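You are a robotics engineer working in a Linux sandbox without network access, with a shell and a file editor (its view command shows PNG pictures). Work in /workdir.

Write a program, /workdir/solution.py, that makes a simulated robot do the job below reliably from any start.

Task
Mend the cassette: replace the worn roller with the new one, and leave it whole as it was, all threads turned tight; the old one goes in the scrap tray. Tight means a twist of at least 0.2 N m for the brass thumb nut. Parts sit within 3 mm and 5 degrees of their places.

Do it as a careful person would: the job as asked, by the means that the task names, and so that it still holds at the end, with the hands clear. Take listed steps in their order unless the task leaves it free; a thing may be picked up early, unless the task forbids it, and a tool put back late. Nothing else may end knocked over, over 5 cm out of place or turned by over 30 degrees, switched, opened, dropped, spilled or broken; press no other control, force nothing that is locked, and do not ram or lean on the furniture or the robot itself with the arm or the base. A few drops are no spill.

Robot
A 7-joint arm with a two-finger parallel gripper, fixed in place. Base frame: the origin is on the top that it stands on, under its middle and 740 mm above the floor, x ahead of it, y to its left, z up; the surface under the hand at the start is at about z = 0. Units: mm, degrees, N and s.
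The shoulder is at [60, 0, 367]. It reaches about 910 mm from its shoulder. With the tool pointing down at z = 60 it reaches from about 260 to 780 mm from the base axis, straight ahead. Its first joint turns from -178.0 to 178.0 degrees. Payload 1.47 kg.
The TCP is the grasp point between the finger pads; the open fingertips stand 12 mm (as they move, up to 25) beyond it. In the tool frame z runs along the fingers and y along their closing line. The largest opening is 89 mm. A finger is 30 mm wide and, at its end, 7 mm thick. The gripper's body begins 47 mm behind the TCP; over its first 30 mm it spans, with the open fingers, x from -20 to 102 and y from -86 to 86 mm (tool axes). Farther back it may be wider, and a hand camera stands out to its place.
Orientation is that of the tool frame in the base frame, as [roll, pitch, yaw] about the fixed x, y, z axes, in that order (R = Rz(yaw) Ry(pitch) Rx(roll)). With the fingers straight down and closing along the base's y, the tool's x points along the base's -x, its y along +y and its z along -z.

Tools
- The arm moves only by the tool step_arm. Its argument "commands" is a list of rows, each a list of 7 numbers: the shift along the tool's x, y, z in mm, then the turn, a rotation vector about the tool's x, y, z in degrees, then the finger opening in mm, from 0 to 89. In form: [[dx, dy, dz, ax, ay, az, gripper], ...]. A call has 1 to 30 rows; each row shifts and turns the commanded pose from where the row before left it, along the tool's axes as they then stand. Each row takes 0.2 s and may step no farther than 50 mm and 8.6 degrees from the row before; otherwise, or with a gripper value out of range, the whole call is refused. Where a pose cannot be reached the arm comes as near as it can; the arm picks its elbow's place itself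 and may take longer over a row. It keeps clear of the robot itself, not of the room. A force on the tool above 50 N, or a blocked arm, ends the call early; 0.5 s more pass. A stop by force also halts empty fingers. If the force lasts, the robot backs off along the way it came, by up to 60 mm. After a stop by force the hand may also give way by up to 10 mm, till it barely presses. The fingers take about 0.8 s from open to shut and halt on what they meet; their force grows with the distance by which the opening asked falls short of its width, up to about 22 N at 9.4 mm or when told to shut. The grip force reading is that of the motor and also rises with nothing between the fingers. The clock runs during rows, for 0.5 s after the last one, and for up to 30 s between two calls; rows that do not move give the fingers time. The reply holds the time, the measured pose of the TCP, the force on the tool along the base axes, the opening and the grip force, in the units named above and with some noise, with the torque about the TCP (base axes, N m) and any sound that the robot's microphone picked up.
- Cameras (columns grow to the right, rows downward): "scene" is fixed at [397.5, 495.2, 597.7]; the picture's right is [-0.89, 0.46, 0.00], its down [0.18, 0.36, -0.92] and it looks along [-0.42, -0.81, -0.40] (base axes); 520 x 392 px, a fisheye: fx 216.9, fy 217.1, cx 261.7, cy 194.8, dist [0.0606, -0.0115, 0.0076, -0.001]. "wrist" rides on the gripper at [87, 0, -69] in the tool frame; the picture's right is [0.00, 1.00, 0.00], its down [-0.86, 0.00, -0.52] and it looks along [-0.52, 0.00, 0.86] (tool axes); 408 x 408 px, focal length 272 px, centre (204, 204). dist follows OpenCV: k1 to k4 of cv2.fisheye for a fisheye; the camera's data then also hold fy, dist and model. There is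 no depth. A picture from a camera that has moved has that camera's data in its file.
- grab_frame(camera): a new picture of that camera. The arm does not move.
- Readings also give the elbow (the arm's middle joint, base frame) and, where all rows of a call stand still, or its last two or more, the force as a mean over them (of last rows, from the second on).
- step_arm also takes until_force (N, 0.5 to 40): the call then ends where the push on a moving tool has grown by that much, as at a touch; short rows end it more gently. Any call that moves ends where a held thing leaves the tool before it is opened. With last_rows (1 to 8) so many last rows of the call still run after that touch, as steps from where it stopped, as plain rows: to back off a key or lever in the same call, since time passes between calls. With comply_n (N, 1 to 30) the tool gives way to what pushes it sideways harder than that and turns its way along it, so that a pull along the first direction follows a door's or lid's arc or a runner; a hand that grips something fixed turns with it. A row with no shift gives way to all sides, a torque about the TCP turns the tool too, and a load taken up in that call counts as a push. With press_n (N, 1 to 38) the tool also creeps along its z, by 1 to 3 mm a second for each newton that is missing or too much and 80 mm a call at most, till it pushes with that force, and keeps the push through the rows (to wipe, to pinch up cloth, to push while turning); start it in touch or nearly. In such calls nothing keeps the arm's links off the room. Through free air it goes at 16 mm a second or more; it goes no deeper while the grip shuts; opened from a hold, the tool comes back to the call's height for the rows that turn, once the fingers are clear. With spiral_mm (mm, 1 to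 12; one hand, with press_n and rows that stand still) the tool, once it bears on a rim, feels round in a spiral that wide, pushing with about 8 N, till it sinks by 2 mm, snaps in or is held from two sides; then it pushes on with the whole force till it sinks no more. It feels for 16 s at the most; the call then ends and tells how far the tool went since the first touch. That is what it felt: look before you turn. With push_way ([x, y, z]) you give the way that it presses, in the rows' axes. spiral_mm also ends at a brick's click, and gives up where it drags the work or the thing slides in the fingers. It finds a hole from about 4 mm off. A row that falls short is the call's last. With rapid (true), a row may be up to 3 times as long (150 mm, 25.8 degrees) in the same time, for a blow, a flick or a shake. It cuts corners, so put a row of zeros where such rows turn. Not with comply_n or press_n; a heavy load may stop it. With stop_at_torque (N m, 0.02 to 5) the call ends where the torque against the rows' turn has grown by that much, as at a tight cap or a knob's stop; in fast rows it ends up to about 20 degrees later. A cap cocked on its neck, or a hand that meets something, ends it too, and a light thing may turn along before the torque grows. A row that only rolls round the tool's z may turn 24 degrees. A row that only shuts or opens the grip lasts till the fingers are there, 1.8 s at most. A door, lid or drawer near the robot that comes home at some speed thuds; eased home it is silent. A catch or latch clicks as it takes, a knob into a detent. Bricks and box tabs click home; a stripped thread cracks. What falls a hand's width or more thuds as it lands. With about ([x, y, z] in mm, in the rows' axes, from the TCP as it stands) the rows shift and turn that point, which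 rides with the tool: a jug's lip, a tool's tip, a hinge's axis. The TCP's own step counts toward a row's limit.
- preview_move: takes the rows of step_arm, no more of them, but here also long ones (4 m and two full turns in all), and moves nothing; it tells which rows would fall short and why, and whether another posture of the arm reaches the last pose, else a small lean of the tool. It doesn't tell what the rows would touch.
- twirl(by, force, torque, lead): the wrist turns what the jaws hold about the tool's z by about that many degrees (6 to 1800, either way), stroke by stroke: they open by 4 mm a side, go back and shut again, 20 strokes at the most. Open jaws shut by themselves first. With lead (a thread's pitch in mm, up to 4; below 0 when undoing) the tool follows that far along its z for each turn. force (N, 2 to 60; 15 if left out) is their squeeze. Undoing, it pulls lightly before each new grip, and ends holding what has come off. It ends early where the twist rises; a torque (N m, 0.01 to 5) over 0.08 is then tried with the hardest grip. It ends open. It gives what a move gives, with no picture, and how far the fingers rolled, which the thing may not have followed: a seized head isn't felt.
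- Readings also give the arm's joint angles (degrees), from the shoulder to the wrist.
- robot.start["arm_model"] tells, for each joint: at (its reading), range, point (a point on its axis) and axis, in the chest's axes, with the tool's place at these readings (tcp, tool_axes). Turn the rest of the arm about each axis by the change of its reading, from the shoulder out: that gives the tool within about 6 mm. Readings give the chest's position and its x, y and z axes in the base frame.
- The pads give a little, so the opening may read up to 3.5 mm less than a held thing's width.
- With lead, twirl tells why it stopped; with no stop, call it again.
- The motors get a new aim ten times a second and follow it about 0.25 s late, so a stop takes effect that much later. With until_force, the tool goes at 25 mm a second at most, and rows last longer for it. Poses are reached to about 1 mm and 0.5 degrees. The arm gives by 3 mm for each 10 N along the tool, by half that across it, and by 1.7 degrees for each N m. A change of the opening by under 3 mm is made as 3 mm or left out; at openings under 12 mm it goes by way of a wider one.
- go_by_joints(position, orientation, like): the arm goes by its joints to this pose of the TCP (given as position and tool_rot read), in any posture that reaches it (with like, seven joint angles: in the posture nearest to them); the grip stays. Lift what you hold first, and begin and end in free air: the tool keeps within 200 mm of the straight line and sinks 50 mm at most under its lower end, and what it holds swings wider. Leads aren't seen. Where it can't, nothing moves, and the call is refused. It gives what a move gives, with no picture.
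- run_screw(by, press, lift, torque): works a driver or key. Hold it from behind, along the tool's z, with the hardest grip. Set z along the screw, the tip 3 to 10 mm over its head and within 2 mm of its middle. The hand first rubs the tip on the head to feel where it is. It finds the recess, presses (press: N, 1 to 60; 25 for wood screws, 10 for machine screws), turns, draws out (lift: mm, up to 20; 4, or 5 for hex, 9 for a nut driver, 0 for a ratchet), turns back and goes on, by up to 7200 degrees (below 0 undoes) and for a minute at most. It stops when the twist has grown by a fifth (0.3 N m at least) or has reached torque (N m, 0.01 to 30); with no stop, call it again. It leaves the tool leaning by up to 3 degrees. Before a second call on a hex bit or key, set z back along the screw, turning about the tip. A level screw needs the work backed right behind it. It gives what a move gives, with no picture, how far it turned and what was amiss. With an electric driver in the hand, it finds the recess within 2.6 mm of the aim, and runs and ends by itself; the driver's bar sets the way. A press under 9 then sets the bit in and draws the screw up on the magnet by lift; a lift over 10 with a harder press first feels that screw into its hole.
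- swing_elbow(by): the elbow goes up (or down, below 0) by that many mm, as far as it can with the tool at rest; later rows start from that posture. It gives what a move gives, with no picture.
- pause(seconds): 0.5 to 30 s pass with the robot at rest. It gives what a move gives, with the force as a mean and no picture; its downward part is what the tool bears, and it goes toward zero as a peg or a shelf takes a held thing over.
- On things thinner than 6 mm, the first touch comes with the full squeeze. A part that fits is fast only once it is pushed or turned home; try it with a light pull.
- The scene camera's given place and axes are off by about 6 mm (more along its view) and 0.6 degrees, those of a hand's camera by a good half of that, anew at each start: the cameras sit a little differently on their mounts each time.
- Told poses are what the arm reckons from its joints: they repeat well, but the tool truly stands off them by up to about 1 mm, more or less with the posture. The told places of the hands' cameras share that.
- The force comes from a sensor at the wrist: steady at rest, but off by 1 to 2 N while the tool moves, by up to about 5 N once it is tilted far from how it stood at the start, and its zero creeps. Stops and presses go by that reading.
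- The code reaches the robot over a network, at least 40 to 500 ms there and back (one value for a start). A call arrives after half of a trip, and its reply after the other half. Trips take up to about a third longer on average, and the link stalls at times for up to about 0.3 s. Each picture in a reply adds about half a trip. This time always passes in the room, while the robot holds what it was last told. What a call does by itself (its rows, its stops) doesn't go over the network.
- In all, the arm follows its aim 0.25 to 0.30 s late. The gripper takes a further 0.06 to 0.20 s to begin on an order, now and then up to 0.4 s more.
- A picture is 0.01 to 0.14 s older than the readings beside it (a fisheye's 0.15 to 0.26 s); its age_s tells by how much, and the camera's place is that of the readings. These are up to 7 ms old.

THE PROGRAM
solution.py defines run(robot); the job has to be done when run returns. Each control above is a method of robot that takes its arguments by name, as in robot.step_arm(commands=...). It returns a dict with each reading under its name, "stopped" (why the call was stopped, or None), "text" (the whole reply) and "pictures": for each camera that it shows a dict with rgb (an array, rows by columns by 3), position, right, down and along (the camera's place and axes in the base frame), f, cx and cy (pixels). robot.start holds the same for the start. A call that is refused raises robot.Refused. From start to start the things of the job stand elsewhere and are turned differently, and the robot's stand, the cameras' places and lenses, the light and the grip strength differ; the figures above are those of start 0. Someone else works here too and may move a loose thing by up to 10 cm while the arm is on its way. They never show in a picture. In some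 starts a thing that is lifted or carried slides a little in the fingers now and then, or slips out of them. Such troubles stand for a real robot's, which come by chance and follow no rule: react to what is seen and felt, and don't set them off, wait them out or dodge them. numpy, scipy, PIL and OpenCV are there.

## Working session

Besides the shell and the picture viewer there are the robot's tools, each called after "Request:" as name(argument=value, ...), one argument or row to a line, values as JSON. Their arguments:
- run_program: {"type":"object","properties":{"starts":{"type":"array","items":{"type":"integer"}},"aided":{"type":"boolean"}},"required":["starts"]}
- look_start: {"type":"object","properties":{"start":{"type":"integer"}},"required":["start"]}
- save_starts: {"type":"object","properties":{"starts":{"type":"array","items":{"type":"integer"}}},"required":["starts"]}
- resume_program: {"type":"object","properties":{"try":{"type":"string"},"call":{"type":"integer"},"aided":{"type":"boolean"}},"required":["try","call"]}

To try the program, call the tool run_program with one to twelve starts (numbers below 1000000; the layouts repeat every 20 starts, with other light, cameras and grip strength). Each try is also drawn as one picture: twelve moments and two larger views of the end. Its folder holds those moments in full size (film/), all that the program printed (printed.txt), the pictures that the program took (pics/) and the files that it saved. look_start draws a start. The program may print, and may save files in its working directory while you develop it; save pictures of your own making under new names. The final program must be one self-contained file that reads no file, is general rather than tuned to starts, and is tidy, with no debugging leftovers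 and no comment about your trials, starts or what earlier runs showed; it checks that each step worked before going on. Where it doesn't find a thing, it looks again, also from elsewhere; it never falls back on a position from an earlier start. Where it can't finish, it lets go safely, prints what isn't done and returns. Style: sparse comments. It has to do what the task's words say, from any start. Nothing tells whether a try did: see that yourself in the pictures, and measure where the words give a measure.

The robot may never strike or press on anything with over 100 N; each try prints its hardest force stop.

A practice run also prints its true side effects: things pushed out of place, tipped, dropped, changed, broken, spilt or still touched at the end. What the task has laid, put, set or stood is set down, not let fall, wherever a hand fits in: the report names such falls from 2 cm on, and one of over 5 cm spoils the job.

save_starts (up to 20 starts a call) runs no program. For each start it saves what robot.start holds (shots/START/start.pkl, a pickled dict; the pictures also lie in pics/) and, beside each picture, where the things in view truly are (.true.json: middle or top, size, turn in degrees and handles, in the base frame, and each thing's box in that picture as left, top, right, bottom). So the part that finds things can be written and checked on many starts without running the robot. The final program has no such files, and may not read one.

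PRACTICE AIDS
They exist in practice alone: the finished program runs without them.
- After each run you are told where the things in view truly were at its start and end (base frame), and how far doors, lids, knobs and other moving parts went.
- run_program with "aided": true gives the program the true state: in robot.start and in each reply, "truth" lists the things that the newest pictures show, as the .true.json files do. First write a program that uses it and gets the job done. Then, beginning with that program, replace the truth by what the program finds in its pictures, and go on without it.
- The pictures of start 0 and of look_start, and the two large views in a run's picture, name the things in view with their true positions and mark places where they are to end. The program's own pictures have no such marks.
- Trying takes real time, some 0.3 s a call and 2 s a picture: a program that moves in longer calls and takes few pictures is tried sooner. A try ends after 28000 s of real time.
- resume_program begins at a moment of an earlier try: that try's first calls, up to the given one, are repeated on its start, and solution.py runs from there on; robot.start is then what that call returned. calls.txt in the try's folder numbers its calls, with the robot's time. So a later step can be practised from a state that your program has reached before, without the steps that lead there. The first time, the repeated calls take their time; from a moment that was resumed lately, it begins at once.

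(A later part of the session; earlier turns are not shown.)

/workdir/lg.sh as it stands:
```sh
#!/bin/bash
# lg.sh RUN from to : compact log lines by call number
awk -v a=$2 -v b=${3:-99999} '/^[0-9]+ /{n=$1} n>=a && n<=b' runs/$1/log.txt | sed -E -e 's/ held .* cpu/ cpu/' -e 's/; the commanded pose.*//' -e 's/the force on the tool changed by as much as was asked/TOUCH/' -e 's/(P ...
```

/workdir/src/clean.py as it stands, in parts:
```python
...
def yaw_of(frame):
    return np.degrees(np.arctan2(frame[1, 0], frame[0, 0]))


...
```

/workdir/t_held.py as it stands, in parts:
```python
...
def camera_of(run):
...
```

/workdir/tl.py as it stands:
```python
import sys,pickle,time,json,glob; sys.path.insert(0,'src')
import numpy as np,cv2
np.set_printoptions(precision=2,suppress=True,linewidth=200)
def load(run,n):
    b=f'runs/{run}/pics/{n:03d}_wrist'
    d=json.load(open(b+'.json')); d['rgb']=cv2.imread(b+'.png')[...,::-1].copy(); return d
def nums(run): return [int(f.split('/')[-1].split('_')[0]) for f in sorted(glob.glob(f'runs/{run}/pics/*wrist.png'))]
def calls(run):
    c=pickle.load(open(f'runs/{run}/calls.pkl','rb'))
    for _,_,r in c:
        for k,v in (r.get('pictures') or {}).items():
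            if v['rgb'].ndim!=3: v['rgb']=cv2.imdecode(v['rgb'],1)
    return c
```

```bash
cd /workdir; W=210 ./lg.sh 016_start5 18 100
```

```text
19 t25 _arun2<go<travel<look_around<survey<look_over 6 [279.5, 340.0, 420.0] [179.9, 0.0, 156.9] F [0.2, -0.1, 0.1] M 0.0 w 88.8 0.1 j [98, -18, -35, 116, -10, 78, -90] 
20 t27 _arun2<go<travel<look_around<survey<look_over 6 [279.7, 340.6, 170.0] [-179.9, -0.1, 157.0] F [0.3, -0.2, 0.0] M 0.0 w 88.8 0.0 j [98, 5, -40, 141, 6, 34, -104] 
21 t28 _arun2<roll_to<look_around<survey<look_over 2 [279.2, 340.7, 170.2] [179.8, 0.0, -171.8] F [0.0, -0.1, 0.0] M 0.0 w 88.8 0.1 j [94, 4, -36, 141, 5, 34, -134] 
23 t30 _arun2<roll_to<look_around<survey<look_over 4 [279.4, 340.4, 169.6] [-180.0, 0.0, 97.9] F [0.4, 0.1, 0.0] M 0.0 w 88.8 0.0 j [102, 5, -45, 141, 6, 34, -45] 
25 t33 _arun2<roll_to<look_around<survey<look_over 4 [280.0, 340.2, 170.0] [180.0, 0.1, 6.9] F [0.1, 0.0, 0.1] M 0.0 w 88.8 0.0 j [116, 7, -58, 141, 11, 35, 41] 
27 t35 _arun2<roll_to<look_around<survey<look_over 4 [280.1, 340.0, 170.9] [-180.0, 0.2, -86.2] F [0.4, -0.2, 0.1] M -0.01 w 88.8 0.0 j [133, 15, -75, 141, 25, 37, 124] 
29 t39 _arun2<go<travel<look_from<look_along<survey<look_over 12 [280.2, 269.7, 170.1] [-180.0, 0.1, -0.2] F [0.5, 0.0, -0.3] M -0.01 w 88.8 0.1 j [124, -21, -77, 151, -34, 38, 76] 
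30 PIC look_from<look_along<survey<look_over
31 t41 _arun2<go<travel<look_from<look_along<survey<look_over 4 [279.9, 410.1, 170.1] [179.9, 0.1, 0.1] F [0.0, -0.1, -0.2] M 0.0 w 88.8 0.1 j [175, -35, -110, 125, -45, 50, 93] 
32 PIC look_from<look_along<survey<look_over
33 t44 _arun2<grip<touch_nut<survey<look_over 1 [280.0, 410.0, 169.9] [179.9, 0.1, 0.1] F [-0.1, -0.22, -0.24] M 0.0 w 0.0 22.7 j [175, -35, -110, 125, -45, 50, 93] 
34 t45 raise_elbow<travel<touch_nut<survey<look_over 0 [280.0, 410.0, 169.9] [179.9, 0.1, 0.1] F [-0.1, -0.2, -0.3] M 0.0 w 0.0 22.4 j [175, -35, -110, 125, -45, 50, 93] 
35 t49 _arun2<go<travel<touch_nut<survey<look_over 13 [248.0, 339.3, 169.9] [-179.9, -0.1, 90.3] F [0.6, 0.1, -0.2] M 0.0 w 0.0 22.8 j [152, -47, -90, 140, -60, 58, 13] 
36 t50 _arun2<go<travel<touch_nut<survey<look_over 1 [247.5, 339.5, 134.3] [-179.9, 0.0, 90.1] F [0.3, 0.1, 0.2] M 0.0 w 0.0 22.5 j [157, -47, -99, 140, -65, 53, 16] 
37 t53 _arun2<feel<touch_nut<survey<look_over 12 [246.9, 339.8, 100.5] [-179.9, -0.1, 90.1] F [0.2, 0.0, 0.4] M 0.01 w 0.0 22.5 j [162, -49, -106, 139, -70, 50, 19] 
38 t55 _arun2<feel<touch_nut<survey<look_over 27 [247.1, 339.5, 94.8] [-179.9, -0.1, 90.1] F [0.2, 0.0, 0.2] M 0.0 w 0.0 23.3 j [163, -49, -108, 139, -71, 49, 19] stopped in row 8: TOUCH
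39 t56 _arun2<go<touch_nut<survey<look_over 1 [247.2, 339.4, 133.9] [180.0, -0.2, 90.1] F [0.4, -0.2, -0.3] M 0.0 w 0.0 23.3 j [157, -47, -99, 140, -65, 52, 16] 
  ## touch_nut () -> 0.50 cpu 0.0
  ## spot (new roller) -> <[379.1 355.4  27.5] y83.6> cpu 0.2
  ## spot (tray) -> <[259.  642.3  20.5] y-0.2> cpu 0.2
  ## free_place (keeper bar) -> <[159.4 339.7   4.5] y90.0> cpu 0.0
  ## free_place (keeper bar) -> <[109.4 344.6   4.5] y90.0> cpu 0.0
  ## free_place (thumb nut) -> <[ 54.4 344.6   6.5] y90.0> cpu 0.0
  ## free_place (thumb nut) -> <[ 54.4 404.6   6.5] y90.0> cpu 0.0
40 t59 _arun2<grip<unscrew<take_from_seat 1 [247.2, 339.5, 133.9] [-179.9, -0.1, 90.1] F [0.42, -0.09, -0.09] M 0.0 w 38.1 0.0 j [157, -47, -99, 140, -64, 53, 16] 
41 t60 _arun2<go<travel<unscrew<take_from_seat 1 [247.3, 339.7, 122.4] [-179.9, -0.1, 90.1] F [0.3, 0.0, 0.2] M 0.01 w 38.1 0.1 j [159, -47, -102, 140, -66, 51, 17] 
42 t62 raise_elbow<centre_on<unscrew<take_from_seat 0 [247.3, 339.4, 122.4] [-180.0, 0.1, 90.1] F [0.2, 0.1, -0.1] M 0.01 w 38.1 0.0 j [175, -21, -118, 143, -38, 31, -1] 
43 t66 _arun2<feel<centre_on<unscrew<take_from_seat 19 [247.6, 339.1, 86.7] [-179.9, 0.1, 90.1] F [0.2, 0.0, 0.0] M 0.01 w 38.1 0.0 j [175, -34, -121, 141, -59, 34, 12] 
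44 t72 _arun2<unscrew<take_from_seat 22 [247.8, 339.9, 87.5] [179.9, 0.0, -113.0] F [0.73, 2.8, -4.94] M -0.03 w 26.7 28.3 j [160, -64, -103, 138, -81, 62, -133] 
45 t74 _arun2<unscrew<take_from_seat 2 [247.7, 339.6, 87.3] [179.8, 0.0, -113.0] F [0.0, -0.2, -0.2] M 0.0 w 38.1 0.1 j [159, -65, -103, 138, -81, 62, -133] 
46 t76 raise_elbow<centre_on<unscrew<take_from_seat 0 [247.3, 339.4, 87.4] [180.0, -0.2, -113.0] F [0.0, -0.1, -0.1] M 0.0 w 38.1 0.2 j [173, -35, -119, 140, -60, 36, -143] 
47 t76 _arun2<feel<centre_on<unscrew<take_from_seat 1 [247.6, 339.8, 87.2] [180.0, -0.1, -112.9] F [0.3, 0.0, 0.0] M 0.0 w 38.1 0.0 j [173, -36, -118, 140, -61, 36, -142] 
48 t84 _arun2<unscrew<take_from_seat 28 [247.6, 339.6, 87.6] [179.9, 0.1, -111.6] F [0.49, 1.93, -5.54] M 0.03 w 27.5 28.1 j [159, -64, -103, 138, -81, 62, -135] 
49 t86 _arun2<unscrew<take_from_seat 2 [247.7, 339.6, 87.6] [179.9, 0.1, -111.6] F [0.1, 0.0, -0.1] M 0.0 w 38.3 0.1 j [159, -64, -103, 138, -81, 62, -135] 
50 t87 raise_elbow<centre_on<unscrew<take_from_seat 0 [247.6, 340.0, 87.8] [-179.9, 0.0, -111.6] F [0.2, -0.2, 0.4] M 0.0 w 38.3 0.0 j [173, -36, -118, 140, -61, 36, -144] 
51 t88 _arun2<feel<centre_on<unscrew<take_from_seat 1 [247.6, 339.8, 87.8] [-180.0, 0.0, -111.6] F [0.1, 0.1, -0.2] M 0.0 w 38.3 0.0 j [172, -37, -118, 140, -61, 37, -143] 
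52 t95 _arun2<unscrew<take_from_seat 28 [247.7, 339.6, 88.5] [-180.0, 0.1, -111.1] F [0.53, 2.74, -7.28] M 0.02 w 26.7 28.2 j [159, -64, -103, 138, -81, 62, -135] 
53 t97 _arun2<unscrew<take_from_seat 2 [247.6, 339.6, 88.5] [-180.0, 0.1, -111.1] F [0.2, 0.0, 0.1] M 0.0 w 38.1 0.0 j [159, -64, -103, 138, -81, 62, -135] 
54 t98 raise_elbow<centre_on<unscrew<take_from_seat 0 [247.7, 340.1, 88.6] [-179.9, 0.0, -111.2] F [0.4, 0.0, 0.0] M 0.0 w 38.1 0.1 j [173, -36, -118, 140, -60, 36, -144] 
55 t100 _arun2<feel<centre_on<unscrew<take_from_seat 1 [247.3, 339.9, 88.6] [-179.9, 0.0, -111.1] F [0.36, -0.26, -0.14] M 0.0 w 38.1 0.2 j [173, -36, -118, 140, -60, 36, -144] 
56 t107 _arun2<unscrew<take_from_seat 29 [247.6, 339.9, 89.1] [-180.0, 0.0, -111.9] F [0.09, 1.51, -5.85] M 0.01 w 27.5 28.2 j [160, -64, -103, 138, -81, 62, -134] 
57 t109 _arun2<unscrew<take_from_seat 2 [247.6, 339.9, 89.1] [-180.0, 0.0, -112.0] F [0.2, -0.1, -0.3] M 0.0 w 38.3 0.0 j [159, -65, -102, 138, -81, 63, -134] 
58 t110 raise_elbow<centre_on<unscrew<take_from_seat 0 [246.7, 339.8, 89.1] [-180.0, 0.0, -112.0] F [0.0, 0.1, -0.1] M 0.0 w 38.3 0.1 j [175, -33, -120, 141, -58, 34, -145] 
59 t111 _arun2<feel<centre_on<unscrew<take_from_seat 1 [247.2, 339.7, 88.6] [-180.0, 0.0, -111.9] F [0.1, 0.0, 0.0] M 0.0 w 38.3 0.0 j [174, -34, -119, 140, -59, 35, -144] 
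60 t119 _arun2<unscrew<take_from_seat 29 [247.6, 339.6, 90.1] [179.9, 0.1, -112.7] F [0.98, 1.82, -5.4] M 0.04 w 27.3 27.7 j [159, -64, -103, 138, -81, 62, -134] 
61 t121 _arun2<unscrew<take_from_seat 2 [247.6, 339.6, 90.1] [179.9, 0.1, -112.8] F [0.3, -0.1, 0.1] M 0.01 w 38.3 0.0 j [159, -64, -103, 138, -81, 62, -133] 
62 t122 raise_elbow<centre_on<unscrew<take_from_seat 0 [247.1, 339.6, 89.9] [-179.9, -0.1, -112.7] F [0.1, 0.1, -0.1] M 0.0 w 38.3 0.0 j [175, -33, -120, 141, -57, 34, -145] 
63 t123 _arun2<feel<centre_on<unscrew<take_from_seat 1 [247.2, 339.7, 90.0] [-179.9, -0.1, -112.7] F [0.16, -0.04, 0.04] M 0.0 w 38.3 0.1 j [175, -33, -120, 141, -57, 34, -145] 
64 t131 _arun2<unscrew<take_from_seat 29 [248.2, 340.2, 91.0] [180.0, 0.0, -113.6] F [1.5, 3.98, -5.69] M -0.02 w 26.7 27.8 j [159, -65, -102, 138, -81, 63, -133] 
65 t132 _arun2<unscrew<take_from_seat 2 [247.9, 339.7, 90.7] [180.0, 0.0, -113.6] F [0.1, 0.1, -0.2] M 0.0 w 38.1 0.2 j [159, -65, -102, 138, -81, 63, -132] 
66 t134 raise_elbow<centre_on<unscrew<take_from_seat 0 [247.9, 339.7, 90.9] [180.0, 0.0, -113.6] F [0.3, 0.1, -0.2] M 0.01 w 38.1 0.1 j [174, -33, -120, 141, -57, 34, -144] 
67 t135 _arun2<feel<centre_on<unscrew<take_from_seat 1 [247.9, 339.7, 90.9] [-180.0, 0.1, -113.7] F [0.2, -0.2, -0.2] M 0.0 w 38.1 0.0 j [173, -34, -119, 141, -58, 35, -143] 
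68 t142 _arun2<unscrew<take_from_seat 28 [247.9, 339.7, 92.0] [179.9, -0.1, -113.2] F [0.63, 2.14, -5.49] M 0.03 w 27.5 27.6 j [159, -64, -102, 138, -80, 62, -133] 
69 t144 _arun2<unscrew<take_from_seat 2 [247.9, 339.7, 92.0] [179.9, -0.1, -113.2] F [0.2, 0.0, -0.2] M 0.0 w 38.3 0.0 j [159, -64, -102, 138, -80, 62, -133] 
70 t146 raise_elbow<centre_on<unscrew<take_from_seat 0 [247.5, 339.8, 91.8] [179.9, -0.1, -113.2] F [0.1, 0.0, 0.0] M 0.01 w 38.3 0.0 j [175, -33, -120, 141, -56, 34, -145] 
71 t147 _arun2<feel<centre_on<unscrew<take_from_seat 1 [247.6, 339.7, 91.8] [179.9, 0.0, -113.2] F [-0.1, 0.0, -0.1] M 0.0 w 38.3 0.1 j [174, -34, -119, 141, -58, 35, -144] 
72 t154 _arun2<unscrew<take_from_seat 29 [247.4, 339.5, 94.3] [179.8, 0.0, -113.7] F [-0.01, -0.01, -0.35] M 0.0 w 26.7 28.3 j [159, -65, -101, 138, -81, 64, -133] 
73 t156 _arun2<feel<lift<unscrew<take_from_seat 4 [247.8, 339.6, 105.0] [179.9, 0.0, -113.7] F [0.1, 0.2, -0.6] M 0.0 w 26.7 27.8 j [158, -64, -99, 139, -79, 64, -133] 
74 t157 _arun2<go<rise<lift<unscrew<take_from_seat 1 [247.5, 339.7, 109.3] [179.8, 0.0, -113.7] F [0.1, 0.1, -0.2] M 0.0 w 26.7 28.0 j [157, -64, -99, 139, -78, 65, -133] 
  ## lift (thumb nut) -> True cpu 0.0
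  ## unscrew (thumb nut) -> True cpu 0.1
75 PIC measure_held<park
  ## measure_held (thumb nut) -> True cpu 0.0
76 t161 _arun2<go<travel<park 13 [67.2, 344.2, 109.2] [-179.9, -0.1, 156.1] F [0.1, 0.2, -0.3] M 0.0 w 26.7 28.4 j [175, -106, -89, 147, -98, 104, -14] 
77 t162 raise_elbow<go<travel<park 0 [67.5, 344.1, 109.1] [-179.8, -0.2, 156.2] F [0.0, -0.1, -0.4] M 0.0 w 26.7 27.7 j [175, -100, -90, 147, -96, 98, -13] 
78 t163 _arun2<go<travel<park 1 [64.9, 343.0, 109.0] [179.8, -0.5, 154.8] F [0.2, 0.1, -0.4] M 0.0 w 26.7 27.7 j [175, -109, -89, 148, -100, 106, -13] 
79 t165 raise_elbow<go<travel<park 0 [65.1, 342.7, 109.3] [179.8, -0.7, 154.7] F [0.0, -0.3, -0.4] M 0.01 w 26.7 28.0 j [175, -101, -90, 148, -96, 98, -12] 
  ## attempt (thumb nut) RAISED Failed('the arm could not get where it had to')
80 PIC measure_held<park<withdraw
  ## measure_held (thumb nut) -> True cpu 0.0
81 t166 _arun2<go<travel<park<withdraw 1 [63.7, 342.4, 109.0] [179.8, -0.5, 153.8] F [0.2, 0.0, -0.3] M 0.01 w 26.7 28.0 j [175, -110, -89, 148, -100, 107, -12] 
82 t168 raise_elbow<go<travel<park<withdraw 0 [63.8, 342.5, 109.0] [179.8, -0.6, 153.7] F [-0.1, -0.2, -0.5] M 0.0 w 26.7 28.0 j [175, -102, -90, 148, -97, 100, -11] 
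83 t169 _arun2<go<travel<park<withdraw 1 [62.4, 341.7, 108.9] [179.8, -0.6, 153.3] F [-0.1, -0.2, -0.5] M 0.0 w 26.7 27.9 j [175, -110, -89, 148, -100, 107, -11] 
84 t170 raise_elbow<go<travel<park<withdraw 0 [62.7, 341.9, 108.9] [179.8, -0.6, 153.2] F [0.1, -0.1, -0.4] M 0.0 w 26.7 28.2 j [175, -103, -90, 148, -97, 100, -10] 
85 t174 _arun2<feel<lower<park<withdraw 14 [54.3, 344.8, 42.7] [179.8, 0.0, 149.7] F [0.1, -0.4, -0.6] M 0.01 w 26.7 27.7 j [175, -108, -102, 146, -110, 98, -7] 
86 t177 _arun2<feel<lower<park<withdraw 17 [54.2, 345.2, 27.9] [179.8, 0.0, 150.0] F [0.1, -0.1, 0.3] M 0.01 w 26.7 27.3 j [175, -107, -104, 145, -112, 96, -8] stopped in row 12: TOUCH
87 t179 _arun2<grip<let_go<lower<park<withdraw 1 [54.2, 345.2, 27.9] [179.8, 0.0, 150.0] F [0.08, -0.09, 0.07] M 0.02 w 38.1 0.0 j [175, -107, -104, 145, -112, 96, -8] 
88 t180 _arun2<go<rise<let_go<lower<park<withdraw 3 [55.1, 344.1, 81.4] [179.7, -0.2, 150.0] F [0.0, -0.1, 0.0] M 0.01 w 38.1 0.1 j [175, -115, -94, 148, -107, 109, -8] 
89 t182 raise_elbow<go<rise<let_go<lower<park<withdraw 0 [55.2, 344.0, 81.1] [179.8, 0.0, 150.0] F [0.1, 0.1, 0.1] M 0.01 w 38.1 0.2 j [175, -115, -94, 148, -107, 109, -8] 
90 t183 _arun2<go<rise<let_go<lower<park<withdraw 1 [55.7, 343.0, 85.2] [-179.8, -0.4, 150.0] F [-0.2, 0.1, -0.1] M 0.01 w 38.1 0.0 j [175, -115, -93, 148, -106, 109, -8] 
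91 t184 raise_elbow<go<rise<let_go<lower<park<withdraw 0 [55.8, 343.0, 85.1] [-179.8, -0.3, 150.0] F [-0.1, 0.1, -0.1] M 0.01 w 38.1 0.2 j [175, -115, -93, 148, -106, 109, -8] 
  ## lower (thumb nut) RAISED Failed('the arm could not get where it had to')
92 t188 _arun2<feel<withdraw 22 [55.6, 343.4, 24.5] [-179.8, -0.3, 150.0] F [-0.2, -0.4, 0.8] M 0.01 w 38.1 0.0 j [175, -105, -105, 145, -111, 93, -8] stopped in row 18: TOUCH
93 t190 _arun2<grip<withdraw 1 [55.6, 343.4, 24.5] [-179.8, -0.3, 150.0] F [0.09, -0.1, 0.07] M 0.01 w 48.9 0.0 j [175, -105, -105, 145, -111, 93, -8] 
94 t191 _arun2<withdraw 8 [56.5, 342.0, 92.3] [-179.9, -0.4, 150.0] F [0.3, -0.1, 0.3] M 0.01 w 48.9 0.0 j [175, -115, -92, 148, -105, 110, -8] 
```

```bash
cd /workdir; W=200 ./lg.sh 016_start6 128 175
```

```text
128 PIC measure_held<park
  ## measure_held (keeper bar) -> False cpu 0.3
129 t282 _arun2<go<travel<park 7 [360.9, 222.8, 110.2] [180.0, -0.2, -0.1] F [-0.2, -0.3, -0.2] M 0.01 w 0.0 22.7 j [48, 9, -10, 149, 4, 21, 33] stopped in row 7: the held thing left the tool
130 t284 _arun2<grip<let_go 1 [361.0, 222.5, 110.2] [179.9, -0.2, -0.2] F [-0.16, -0.2, -0.14] M 0.01 w 28.9 0.1 j [48, 9, -11, 149, 4, 21, 33] 
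131 t285 _arun2<go<rise<let_go 1 [360.9, 222.7, 122.5] [179.9, -0.2, -0.2] F [-0.1, 0.1, -0.1] M 0.01 w 28.9 0.0 j [48, 7, -11, 149, 3, 23, 34] 
  ## attempt (keeper bar) -> False cpu 0.3
132 t286 _arun2<grip<look_around<find 1 [360.9, 222.7, 122.3] [179.9, -0.2, -0.2] F [-0.08, 0.12, -0.06] M 0.01 w 88.4 0.2 j [48, 7, -11, 149, 3, 23, 34] 
133 t287 _arun2<go<travel<look_around<find 2 [360.4, 222.5, 201.1] [-179.9, -0.4, 1.9] F [-0.3, -0.1, 0.2] M 0.01 w 88.4 0.0 j [48, -6, -11, 147, -2, 38, 36] 
134 t289 _arun2<roll_to<look_around<find 5 [360.1, 222.5, 200.9] [-179.9, 0.1, -96.5] F [-0.1, -0.1, 0.1] M 0.0 w 88.4 0.1 j [39, -6, -3, 147, 0, 39, 133] 
136 t290 _arun2<roll_to<look_around<find 4 [360.2, 222.6, 200.8] [-180.0, 0.1, -7.8] F [-0.1, -0.1, 0.1] M 0.01 w 88.4 0.0 j [43, -6, -6, 146, 0, 39, 45] 
138 t292 _arun2<roll_to<look_around<find 4 [360.1, 222.7, 200.7] [179.9, 0.1, 82.2] F [-0.1, -0.3, 0.0] M 0.01 w 88.4 0.1 j [53, -6, -17, 146, -3, 39, -43] 
140 t294 _arun2<roll_to<look_around<find 4 [360.1, 222.8, 200.5] [179.9, 0.2, 173.8] F [-0.1, -0.3, 0.2] M 0.01 w 88.4 0.1 j [57, -6, -21, 147, -3, 39, -134] 
  ## sight (keeper bar) -> <[360.  248.1   6.7] y178.8 X[-1.    0.02 -0.  ] Z[-0.    0.11  0.99]> cpu 0.3
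SIGHT 141 keeper bar truth [] err []
142 t296 _arun2<grip<close_on 1 [360.2, 222.8, 200.4] [179.9, 0.2, 173.7] F [0.0, -0.31, 0.08] M 0.01 w 30.3 0.1 j [57, -6, -21, 147, -3, 39, -134] 
143 t301 _arun2<go<travel<close_on 24 [360.4, 248.5, 200.7] [-180.0, 0.2, -1.4] F [-0.3, -0.1, -0.1] M 0.01 w 30.3 0.1 j [46, -3, -6, 143, 0, 39, 41] 
144 t302 _arun2<go<travel<close_on 2 [360.4, 248.3, 123.1] [-180.0, 0.3, -1.2] F [-0.2, -0.4, 0.4] M 0.0 w 30.3 0.1 j [52, 9, -12, 145, 5, 25, 37] 
145 t306 _arun2<feel<close_on 17 [359.9, 248.5, 40.6] [-180.0, 0.3, -1.2] F [-0.2, -0.2, 0.0] M 0.02 w 30.3 0.1 j [47, 25, -5, 143, 12, 11, 31] 
146 t308 _arun2<feel<close_on 6 [360.2, 248.7, 38.1] [-179.9, 0.2, -1.2] F [-0.5, -0.7, 1.7] M 0.02 w 30.3 0.0 j [46, 26, -5, 143, 12, 11, 31] stopped in row 4: TOUCH
147 t309 _arun2<go<close_on 1 [360.0, 248.7, 38.9] [-180.0, 0.2, -1.2] F [-0.3, -0.3, 0.1] M 0.02 w 30.3 0.0 j [47, 25, -5, 143, 12, 11, 31] 
148 t310 _arun2<go<rise<close_on 2 [359.4, 247.6, 122.4] [-179.9, 0.1, -1.2] F [0.2, -0.4, -0.2] M 0.0 w 30.3 0.0 j [52, 9, -11, 145, 5, 24, 37] 
  ## close_on (keeper bar) -> False cpu 0.0
149 t311 _arun2<grip<look_around<find 1 [359.5, 248.1, 122.5] [-180.0, 0.2, -1.2] F [0.03, -0.35, 0.06] M 0.01 w 88.8 0.0 j [52, 9, -11, 145, 5, 25, 37] 
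150 t312 _arun2<go<travel<look_around<find 2 [360.4, 248.3, 201.0] [-179.7, -0.1, 2.2] F [-0.4, -0.3, -0.2] M 0.0 w 88.8 0.0 j [51, -3, -12, 143, 0, 39, 37] 
151 t314 _arun2<roll_to<look_around<find 5 [360.5, 248.2, 200.7] [179.8, 0.1, -94.8] F [-0.2, -0.2, -0.1] M 0.01 w 88.8 0.1 j [45, -3, -6, 143, 0, 39, 134] 
153 t316 _arun2<roll_to<look_around<find 4 [360.3, 248.6, 200.5] [179.7, 0.1, -5.1] F [-0.2, -0.2, -0.1] M 0.0 w 88.8 0.1 j [46, -3, -7, 143, 0, 39, 45] 
155 t318 _arun2<roll_to<look_around<find 4 [360.2, 247.8, 200.3] [-179.9, 0.0, 85.4] F [-0.2, -0.1, 0.0] M 0.01 w 88.8 0.0 j [47, -3, -8, 143, 0, 39, -45] 
157 t319 _arun2<roll_to<look_around<find 4 [359.5, 248.5, 201.0] [-180.0, 0.0, 175.1] F [-0.2, -0.3, 0.0] M 0.01 w 88.8 0.0 j [49, -3, -9, 143, 0, 39, -134] 
  ## sight (keeper bar) -> <[359.  248.3   7.1] y178.7 X[-1.    0.02 -0.  ] Z[0.01 0.53 0.85]> cpu 0.3
SIGHT 158 keeper bar truth [] err []
159 t321 _arun2<grip<close_on 1 [359.6, 248.6, 200.6] [180.0, 0.1, 174.9] F [-0.29, -0.4, -0.05] M 0.01 w 29.6 0.2 j [49, -3, -9, 143, -1, 39, -134] 
160 t327 _arun2<go<travel<close_on 24 [360.0, 248.5, 200.7] [-179.9, 0.1, -1.4] F [-0.3, -0.2, -0.1] M 0.01 w 29.6 0.1 j [39, -3, 0, 143, 0, 39, 40] 
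161 t328 _arun2<go<travel<close_on 2 [360.5, 247.9, 123.2] [-179.9, 0.2, -1.4] F [0.0, 0.0, 0.1] M 0.01 w 29.6 0.0 j [45, 9, -5, 145, 2, 25, 38] 
162 t332 _arun2<feel<close_on 17 [360.3, 248.3, 41.3] [-179.9, 0.1, -1.3] F [-0.3, -0.5, -0.1] M 0.02 w 29.6 0.0 j [42, 25, -2, 143, 5, 11, 36] 
163 t334 _arun2<feel<close_on 6 [359.7, 248.4, 37.8] [-179.8, 0.1, -1.3] F [-0.3, -0.8, 0.5] M 0.02 w 29.6 0.1 j [42, 26, -1, 143, 6, 10, 36] stopped in row 4: TOUCH
164 t334 _arun2<go<close_on 1 [359.5, 248.4, 38.9] [-179.9, 0.1, -1.3] F [-0.2, -0.4, -0.1] M 0.01 w 29.6 0.1 j [42, 25, -2, 143, 5, 10, 36] 
165 t336 _arun2<go<rise<close_on 2 [359.2, 248.1, 122.5] [-179.8, 0.0, -1.3] F [0.0, -0.4, 0.1] M 0.01 w 29.6 0.1 j [45, 9, -5, 146, 2, 24, 39] 
  ## close_on (keeper bar) -> False cpu 0.0
166 t337 _arun2<grip<look_around<find 1 [359.7, 248.1, 122.2] [-179.8, 0.1, -1.3] F [-0.02, -0.37, -0.19] M 0.01 w 88.8 0.0 j [45, 9, -5, 145, 2, 24, 39] 
167 t338 _arun2<go<travel<look_around<find 2 [359.1, 247.9, 200.1] [179.8, -0.1, 0.4] F [0.0, -0.3, -0.1] M 0.01 w 88.8 0.1 j [44, -3, -5, 143, 0, 39, 40] 
168 t340 _arun2<roll_to<look_around<find 4 [358.8, 248.8, 199.8] [-179.9, -0.1, -94.7] F [-0.2, -0.3, -0.2] M 0.01 w 88.8 0.1 j [39, -3, 0, 143, 0, 39, 134] 
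170 t342 _arun2<roll_to<look_around<find 4 [359.0, 248.7, 200.1] [-179.9, -0.1, -4.6] F [-0.3, -0.2, -0.1] M 0.01 w 88.8 0.0 j [41, -3, -1, 144, 0, 39, 44] 
172 t343 _arun2<roll_to<look_around<find 4 [359.1, 248.5, 199.9] [-180.0, -0.2, 85.0] F [-0.3, -0.2, -0.1] M 0.0 w 88.8 0.1 j [42, -3, -3, 144, 0, 39, -45] 
174 t345 _arun2<roll_to<look_around<find 4 [359.3, 248.4, 200.4] [180.0, -0.1, 174.7] F [-0.3, -0.3, -0.3] M 0.01 w 88.8 0.0 j [44, -3, -4, 143, 0, 39, -134] 
  ## sight (keeper bar) -> <[361.2 248.1   6.4] y178.7 X[-1.    0.02 -0.  ] Z[0.   0.23 0.97]> cpu 0.3
SIGHT 175 keeper bar truth [] err []
```

```bash
cd /workdir; ls runs/016_start6/pics | head -50 | tr '\n' ' '; cat runs/016_start6/printed.txt | tail -20 | cut -c1-400; python3 - <<'E'
from t_held import *
c,log,cam,cas=camera_of('016_start6')
print(cas[:3,3],yaw_of(cas))
print(c[141][2].keys()); 
for t in c[141][2].get('truth') or []: print(t)
ims=[cv2.resize(c[i][2]['pictures']['wrist']['rgb'][...,::-1],None,fx=1.6,fy=1.6,interpolation=cv2.INTER_CUBIC) for i in (135,137,139,141)]
cv2.imwrite('tmp/m.png',np.vstack([np.hstack(ims[:2]),np.hstack(ims[2:])]))
E
```

```text
000_scene.json 000_scene.png 000_wrist.json 000_wrist.png 003_wrist.json 003_wrist.png 005_wrist.json 005_wrist.png 008_wrist.json 008_wrist.png 010_wrist.json 010_wrist.png 015_wrist.json 015_wrist.png 017_wrist.json 017_wrist.png 019_wrist.json 019_wrist.png 022_wrist.json 022_wrist.png 027_wrist.json 027_wrist.png 029_wrist.json 029_wrist.png 031_wrist.json 031_wrist.png 033_wrist.json 033_wrist.png 037_wrist.json 037_wrist.png 039_wrist.json 039_wrist.png 085_wrist.json 085_wrist.png 127_wrist.json 127_wrist.png 143_wrist.json 143_wrist.png 157_wrist.json 157_wrist.png 165_wrist.json 165_wrist.png 167_wrist.json 167_wrist.png 169_wrist.json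 169_wrist.png 171_wrist.json 171_wrist.png 183_wrist.json 183_wrist.png Stopped: the keeper bar could not be picked up. Not done: take off the keeper bars; put the worn roller in the tray; put in the new roller; put back the keeper bars; screw on the thumb nuts; check the cassette.
[360.69 329.61   0.7 ] -0.12206042328713033
dict_keys(['stopped', 'text', 'taken', 'truth', 'pictures'])
```

View /workdir/tmp/m.png

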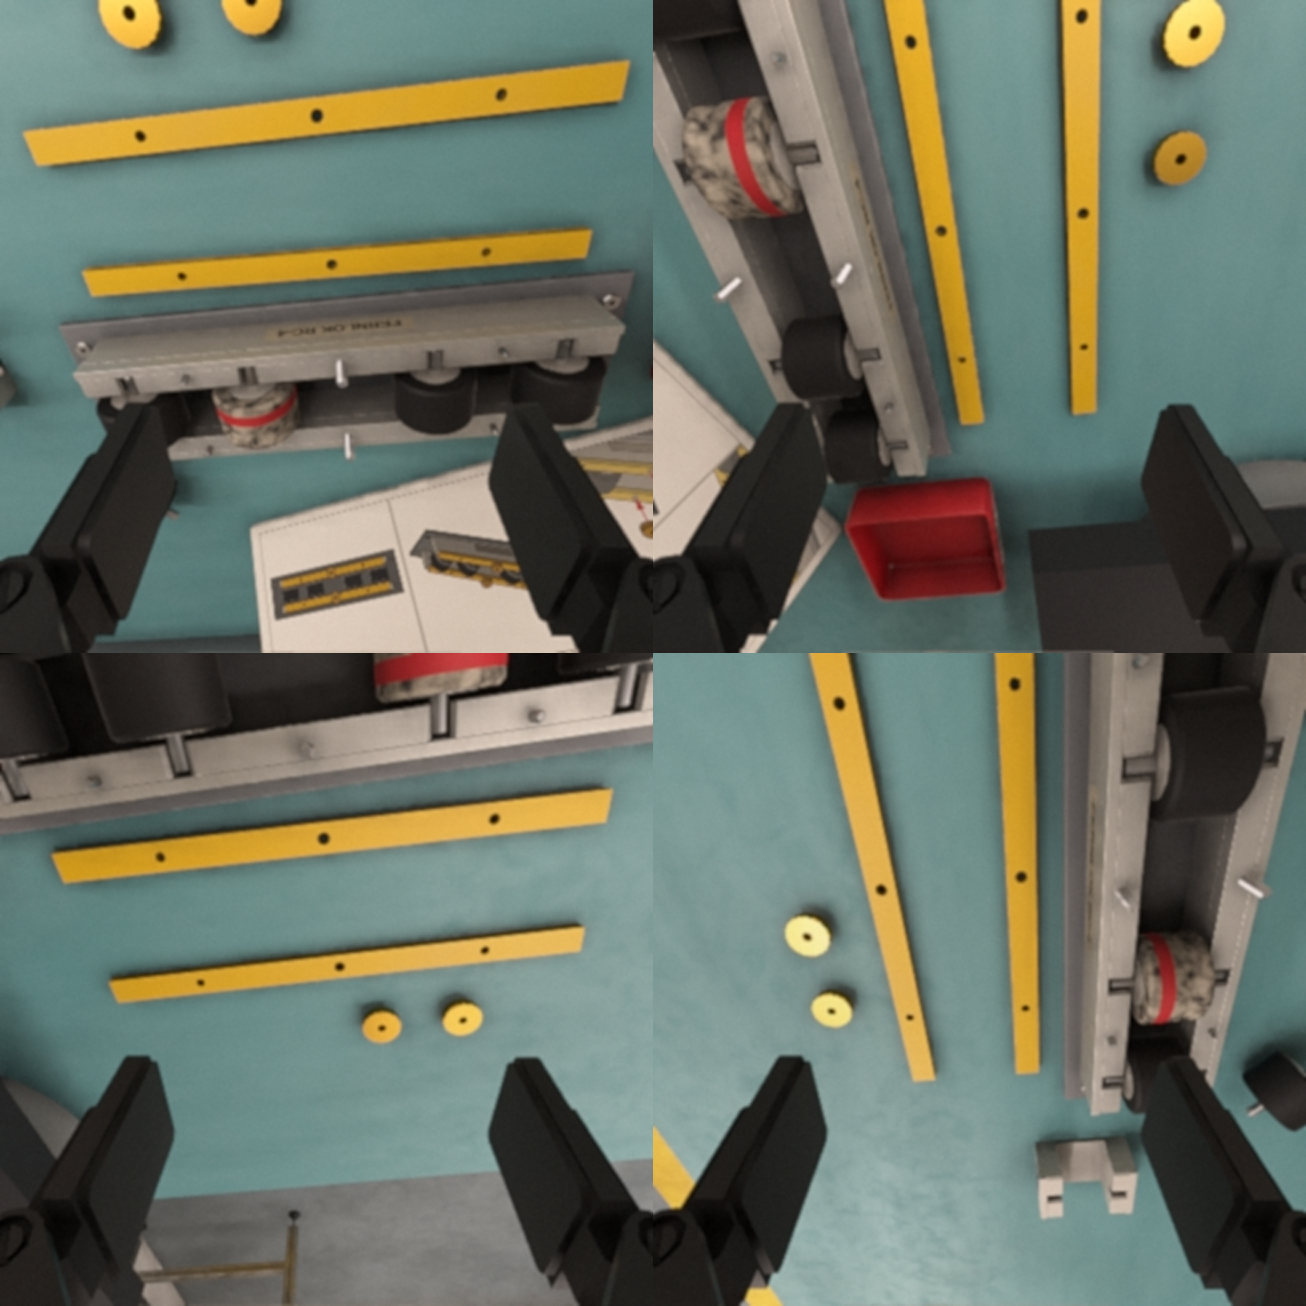

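```bash
cd /workdir; sed -n 138,152p runs/016_start6/calls.txt | cut -c1-200; cat src/x_exp1.py; W=220 ./lg.sh 016_start5 0 18; python3 - <<'E'
import pickle
c=pickle.load(open('runs/016_start5/calls.pkl','rb'))
print(c[0][2]['arm_model']); print(c[0][2]['joint angles'], c[0][2]['position'])
E
```

```text
138 292.1 s step_arm
139 292.3 s grab_frame
140 293.8 s step_arm
141 293.9 s grab_frame
142 295.8 s step_arm
143 301.3 s step_arm
144 302.4 s step_arm
145 306.4 s step_arm
146 307.9 s step_arm
147 308.7 s step_arm
148 309.8 s step_arm
149 311.4 s step_arm
150 312.5 s step_arm
151 314.2 s step_arm
152 314.3 s grab_frame

def _truth(job, name):
    job.picture()
    return [(t['centre'], t['yaw'], t['tilt']) for t in job.robot.truth if t['name'] == name and t['centre'][2] != 44]
def _steps(self):
    arm = self.arm
    wide, close = self.survey()
    cassette = self.cassette
    side = np.sign(apply(inverse(cassette), SHOULDER)[1])
    # channel depth
    for opening, u in ((0, 0), (30, 0), (38, 0), (44, 0)):
        arm.grip(opening)
        tool = self.best_tool(cassette @ flat(u, 0, 130), (90, -90), held_pose(0, 0))
        self.travel(tool)
        t = arm.feel(at_height(tool, 10), 2.5, 4)
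        _log('CHANNEL', opening, t, arm.pose[2, 3] - self.table, arm.force)
        arm.go(tool)
    arm.grip(OPEN)
    arm.go(at_height(arm.aim, 200))
    for k in range(3):
        arm.roll_to(140); arm.roll_to(-140)
    for by in (300, 300, -100, 30, 300):
        before = arm.reading
        try:
            r = self.robot.swing_elbow(by=by); arm.reading = r
            _log('SWING', by, before['elbow'], r['elbow'], before['position'], r['position'], r['time'] - before['time'], r['text'][:300].replace('\n', ' | '))
        except self.robot.Refused as e:
            _log('SWING refused', by, e)
        arm.run(arm.shift_rows(0, 2)); _log('after', arm.pose[:3, 3], arm.aim[:3, 3])
    new = Part('new roller', ROLLER); self.parts = [new]
    new.frame = self.spot(new, wide, cassette[:3, 3], 550)
    for bottom, step, turn in ((56, 0.2, 0), (56, 10, 0), (56, 25, 0), (15, 8, 90), (56, 8, 90), (78, 12, 90), (56, 25, 90)):
        self.pick_up(new)
        self.measure_held(new)
        start = cassette @ flat(0, side * 330, 27 + bottom, 90 + turn)
        self.travel(self.best_tool(start, (0, 180), held_pose(*self.held)))
        way = inverse(arm.aim)[:3, :3] @ (-side * cassette[:3, 1]) * step
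        arm.load = None
        arm.run([[*way, 0, 0, 0, 0]] * 2 + [[*way, 0, 0, 0, 66]] * 3)
        self.robot.pause(seconds=4)
        arm.opening = 66
        arm.go(at_height(arm.aim, 300))
        t = _truth(self, 'roller')
        _log('DROP', bottom, step * 5, turn, 'from', start[:3, 3], t, [apply(inverse(cassette), x[0]) * (1, side, 1) for x in t])
        new.frame = flat(*t[0][0], t[0][1] + 90) if t else new.frame
Job.steps = _steps
1 t1 _arun2<go<survey<look_over 3 [-67.5, 471.4, 419.6] [-179.9, 0.0, -179.9] F [0.2, -0.4, -0.7] M 0.01 w 88.8 0.2 j [97, 1, 7, 99, 0, 78, -74] 
2 t3 _arun2<roll_to<survey<look_over 3 [-67.6, 471.5, 420.5] [179.9, -0.1, -119.3] F [0.0, -0.2, -0.1] M 0.0 w 88.8 0.1 j [95, 1, 10, 99, 0, 78, -135] 
3 PIC survey<look_over
4 t5 _arun2<roll_to<survey<look_over 4 [-67.8, 471.5, 420.4] [180.0, 0.1, 149.8] F [0.0, 0.1, 0.0] M 0.0 w 88.8 0.0 j [93, 1, 12, 99, 0, 78, -44] 
5 PIC survey<look_over
6 t7 _arun2<roll_to<survey<look_over 4 [-67.7, 471.6, 420.3] [179.9, 0.1, 60.3] F [0.3, 0.0, 0.0] M 0.0 w 88.8 0.1 j [91, 2, 13, 99, 0, 78, 45] 
7 PIC survey<look_over
8 t10 _arun2<roll_to<survey<look_over 4 [-67.4, 471.6, 420.1] [180.0, 0.0, -29.3] F [0.1, -0.1, 0.0] M 0.0 w 88.8 0.0 j [90, 1, 15, 99, 0, 78, 134] 
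9 PIC survey<look_over
10 t14 _arun2<go<travel<look_around<survey<look_over 9 [277.2, 339.3, 420.1] [179.9, 0.4, -42.4] F [0.2, -0.1, 0.2] M -0.01 w 88.8 0.1 j [73, -15, -14, 117, -3, 77, 102] 
11 t15 _arun2<roll_to<look_around<survey<look_over 2 [277.0, 339.5, 420.3] [180.0, 0.0, -74.8] F [0.2, -0.1, 0.2] M 0.0 w 88.8 0.1 j [68, -15, -9, 116, -2, 77, 134] 
13 t17 _arun2<roll_to<look_around<survey<look_over 4 [277.5, 339.5, 419.8] [179.8, 0.0, 14.9] F [0.2, 0.1, -0.2] M 0.0 w 88.8 0.0 j [79, -15, -19, 116, -5, 78, 47] 
15 t19 _arun2<roll_to<look_around<survey<look_over 4 [277.4, 339.6, 420.5] [179.9, 0.0, 107.1] F [0.2, -0.1, 0.0] M 0.0 w 88.8 0.1 j [90, -17, -28, 116, -8, 78, -42] 
17 t22 _arun2<roll_to<look_around<survey<look_over 4 [277.6, 339.8, 420.7] [179.9, 0.0, -160.2] F [0.4, 0.0, 0.2] M 0.0 w 88.8 0.0 j [107, -21, -42, 116, -14, 79, -129] 
{'at': [99.14, 3.36, 6.13, 111.62, -0.38, 65.07, -74.62], 'range': [[-175.0, 175.0], [-116.0, 118.0], [-175.0, 175.0], [-3.0, 181.0], [-175.0, 175.0], [-95.0, 178.0], [-175.0, 175.0]], 'point': [[60.0, 0.0, 0.0], [60.0, 0.0, 0.0], [57.3, 17.0, 292.5], [43.5, 67.5, 289.5], [-47.3, 398.5, 215.1], [-47.3, 398.5, 215.1], [-67.5, 471.7, 118.1]], 'axis': [[0.0, 0.0, 1.0], [-0.9873, -0.1589, 0.0], [-0.0093, 0.0579, 0.9983], [-0.9647, -0.2631, 0.0063], [-0.2411, 0.8739, -0.4221], [-0.964, -0.2658, 0.0003], [-0.0001, -0.0007, -1.0]], 'slides': [False, False, False, False, False, False, False], 'tcp': [-67.5, 471.6, -31.7], 'tool_axes': [[-1.0, -0.0006, 0.0001], [-0.0006, 1.0, -0.0007], [-0.0001, -0.0007, -1.0]]}
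[99.1, 3.4, 6.1, 111.6, -0.4, 65.1, -74.6] [-67.7, 471.7, 335.2]
```

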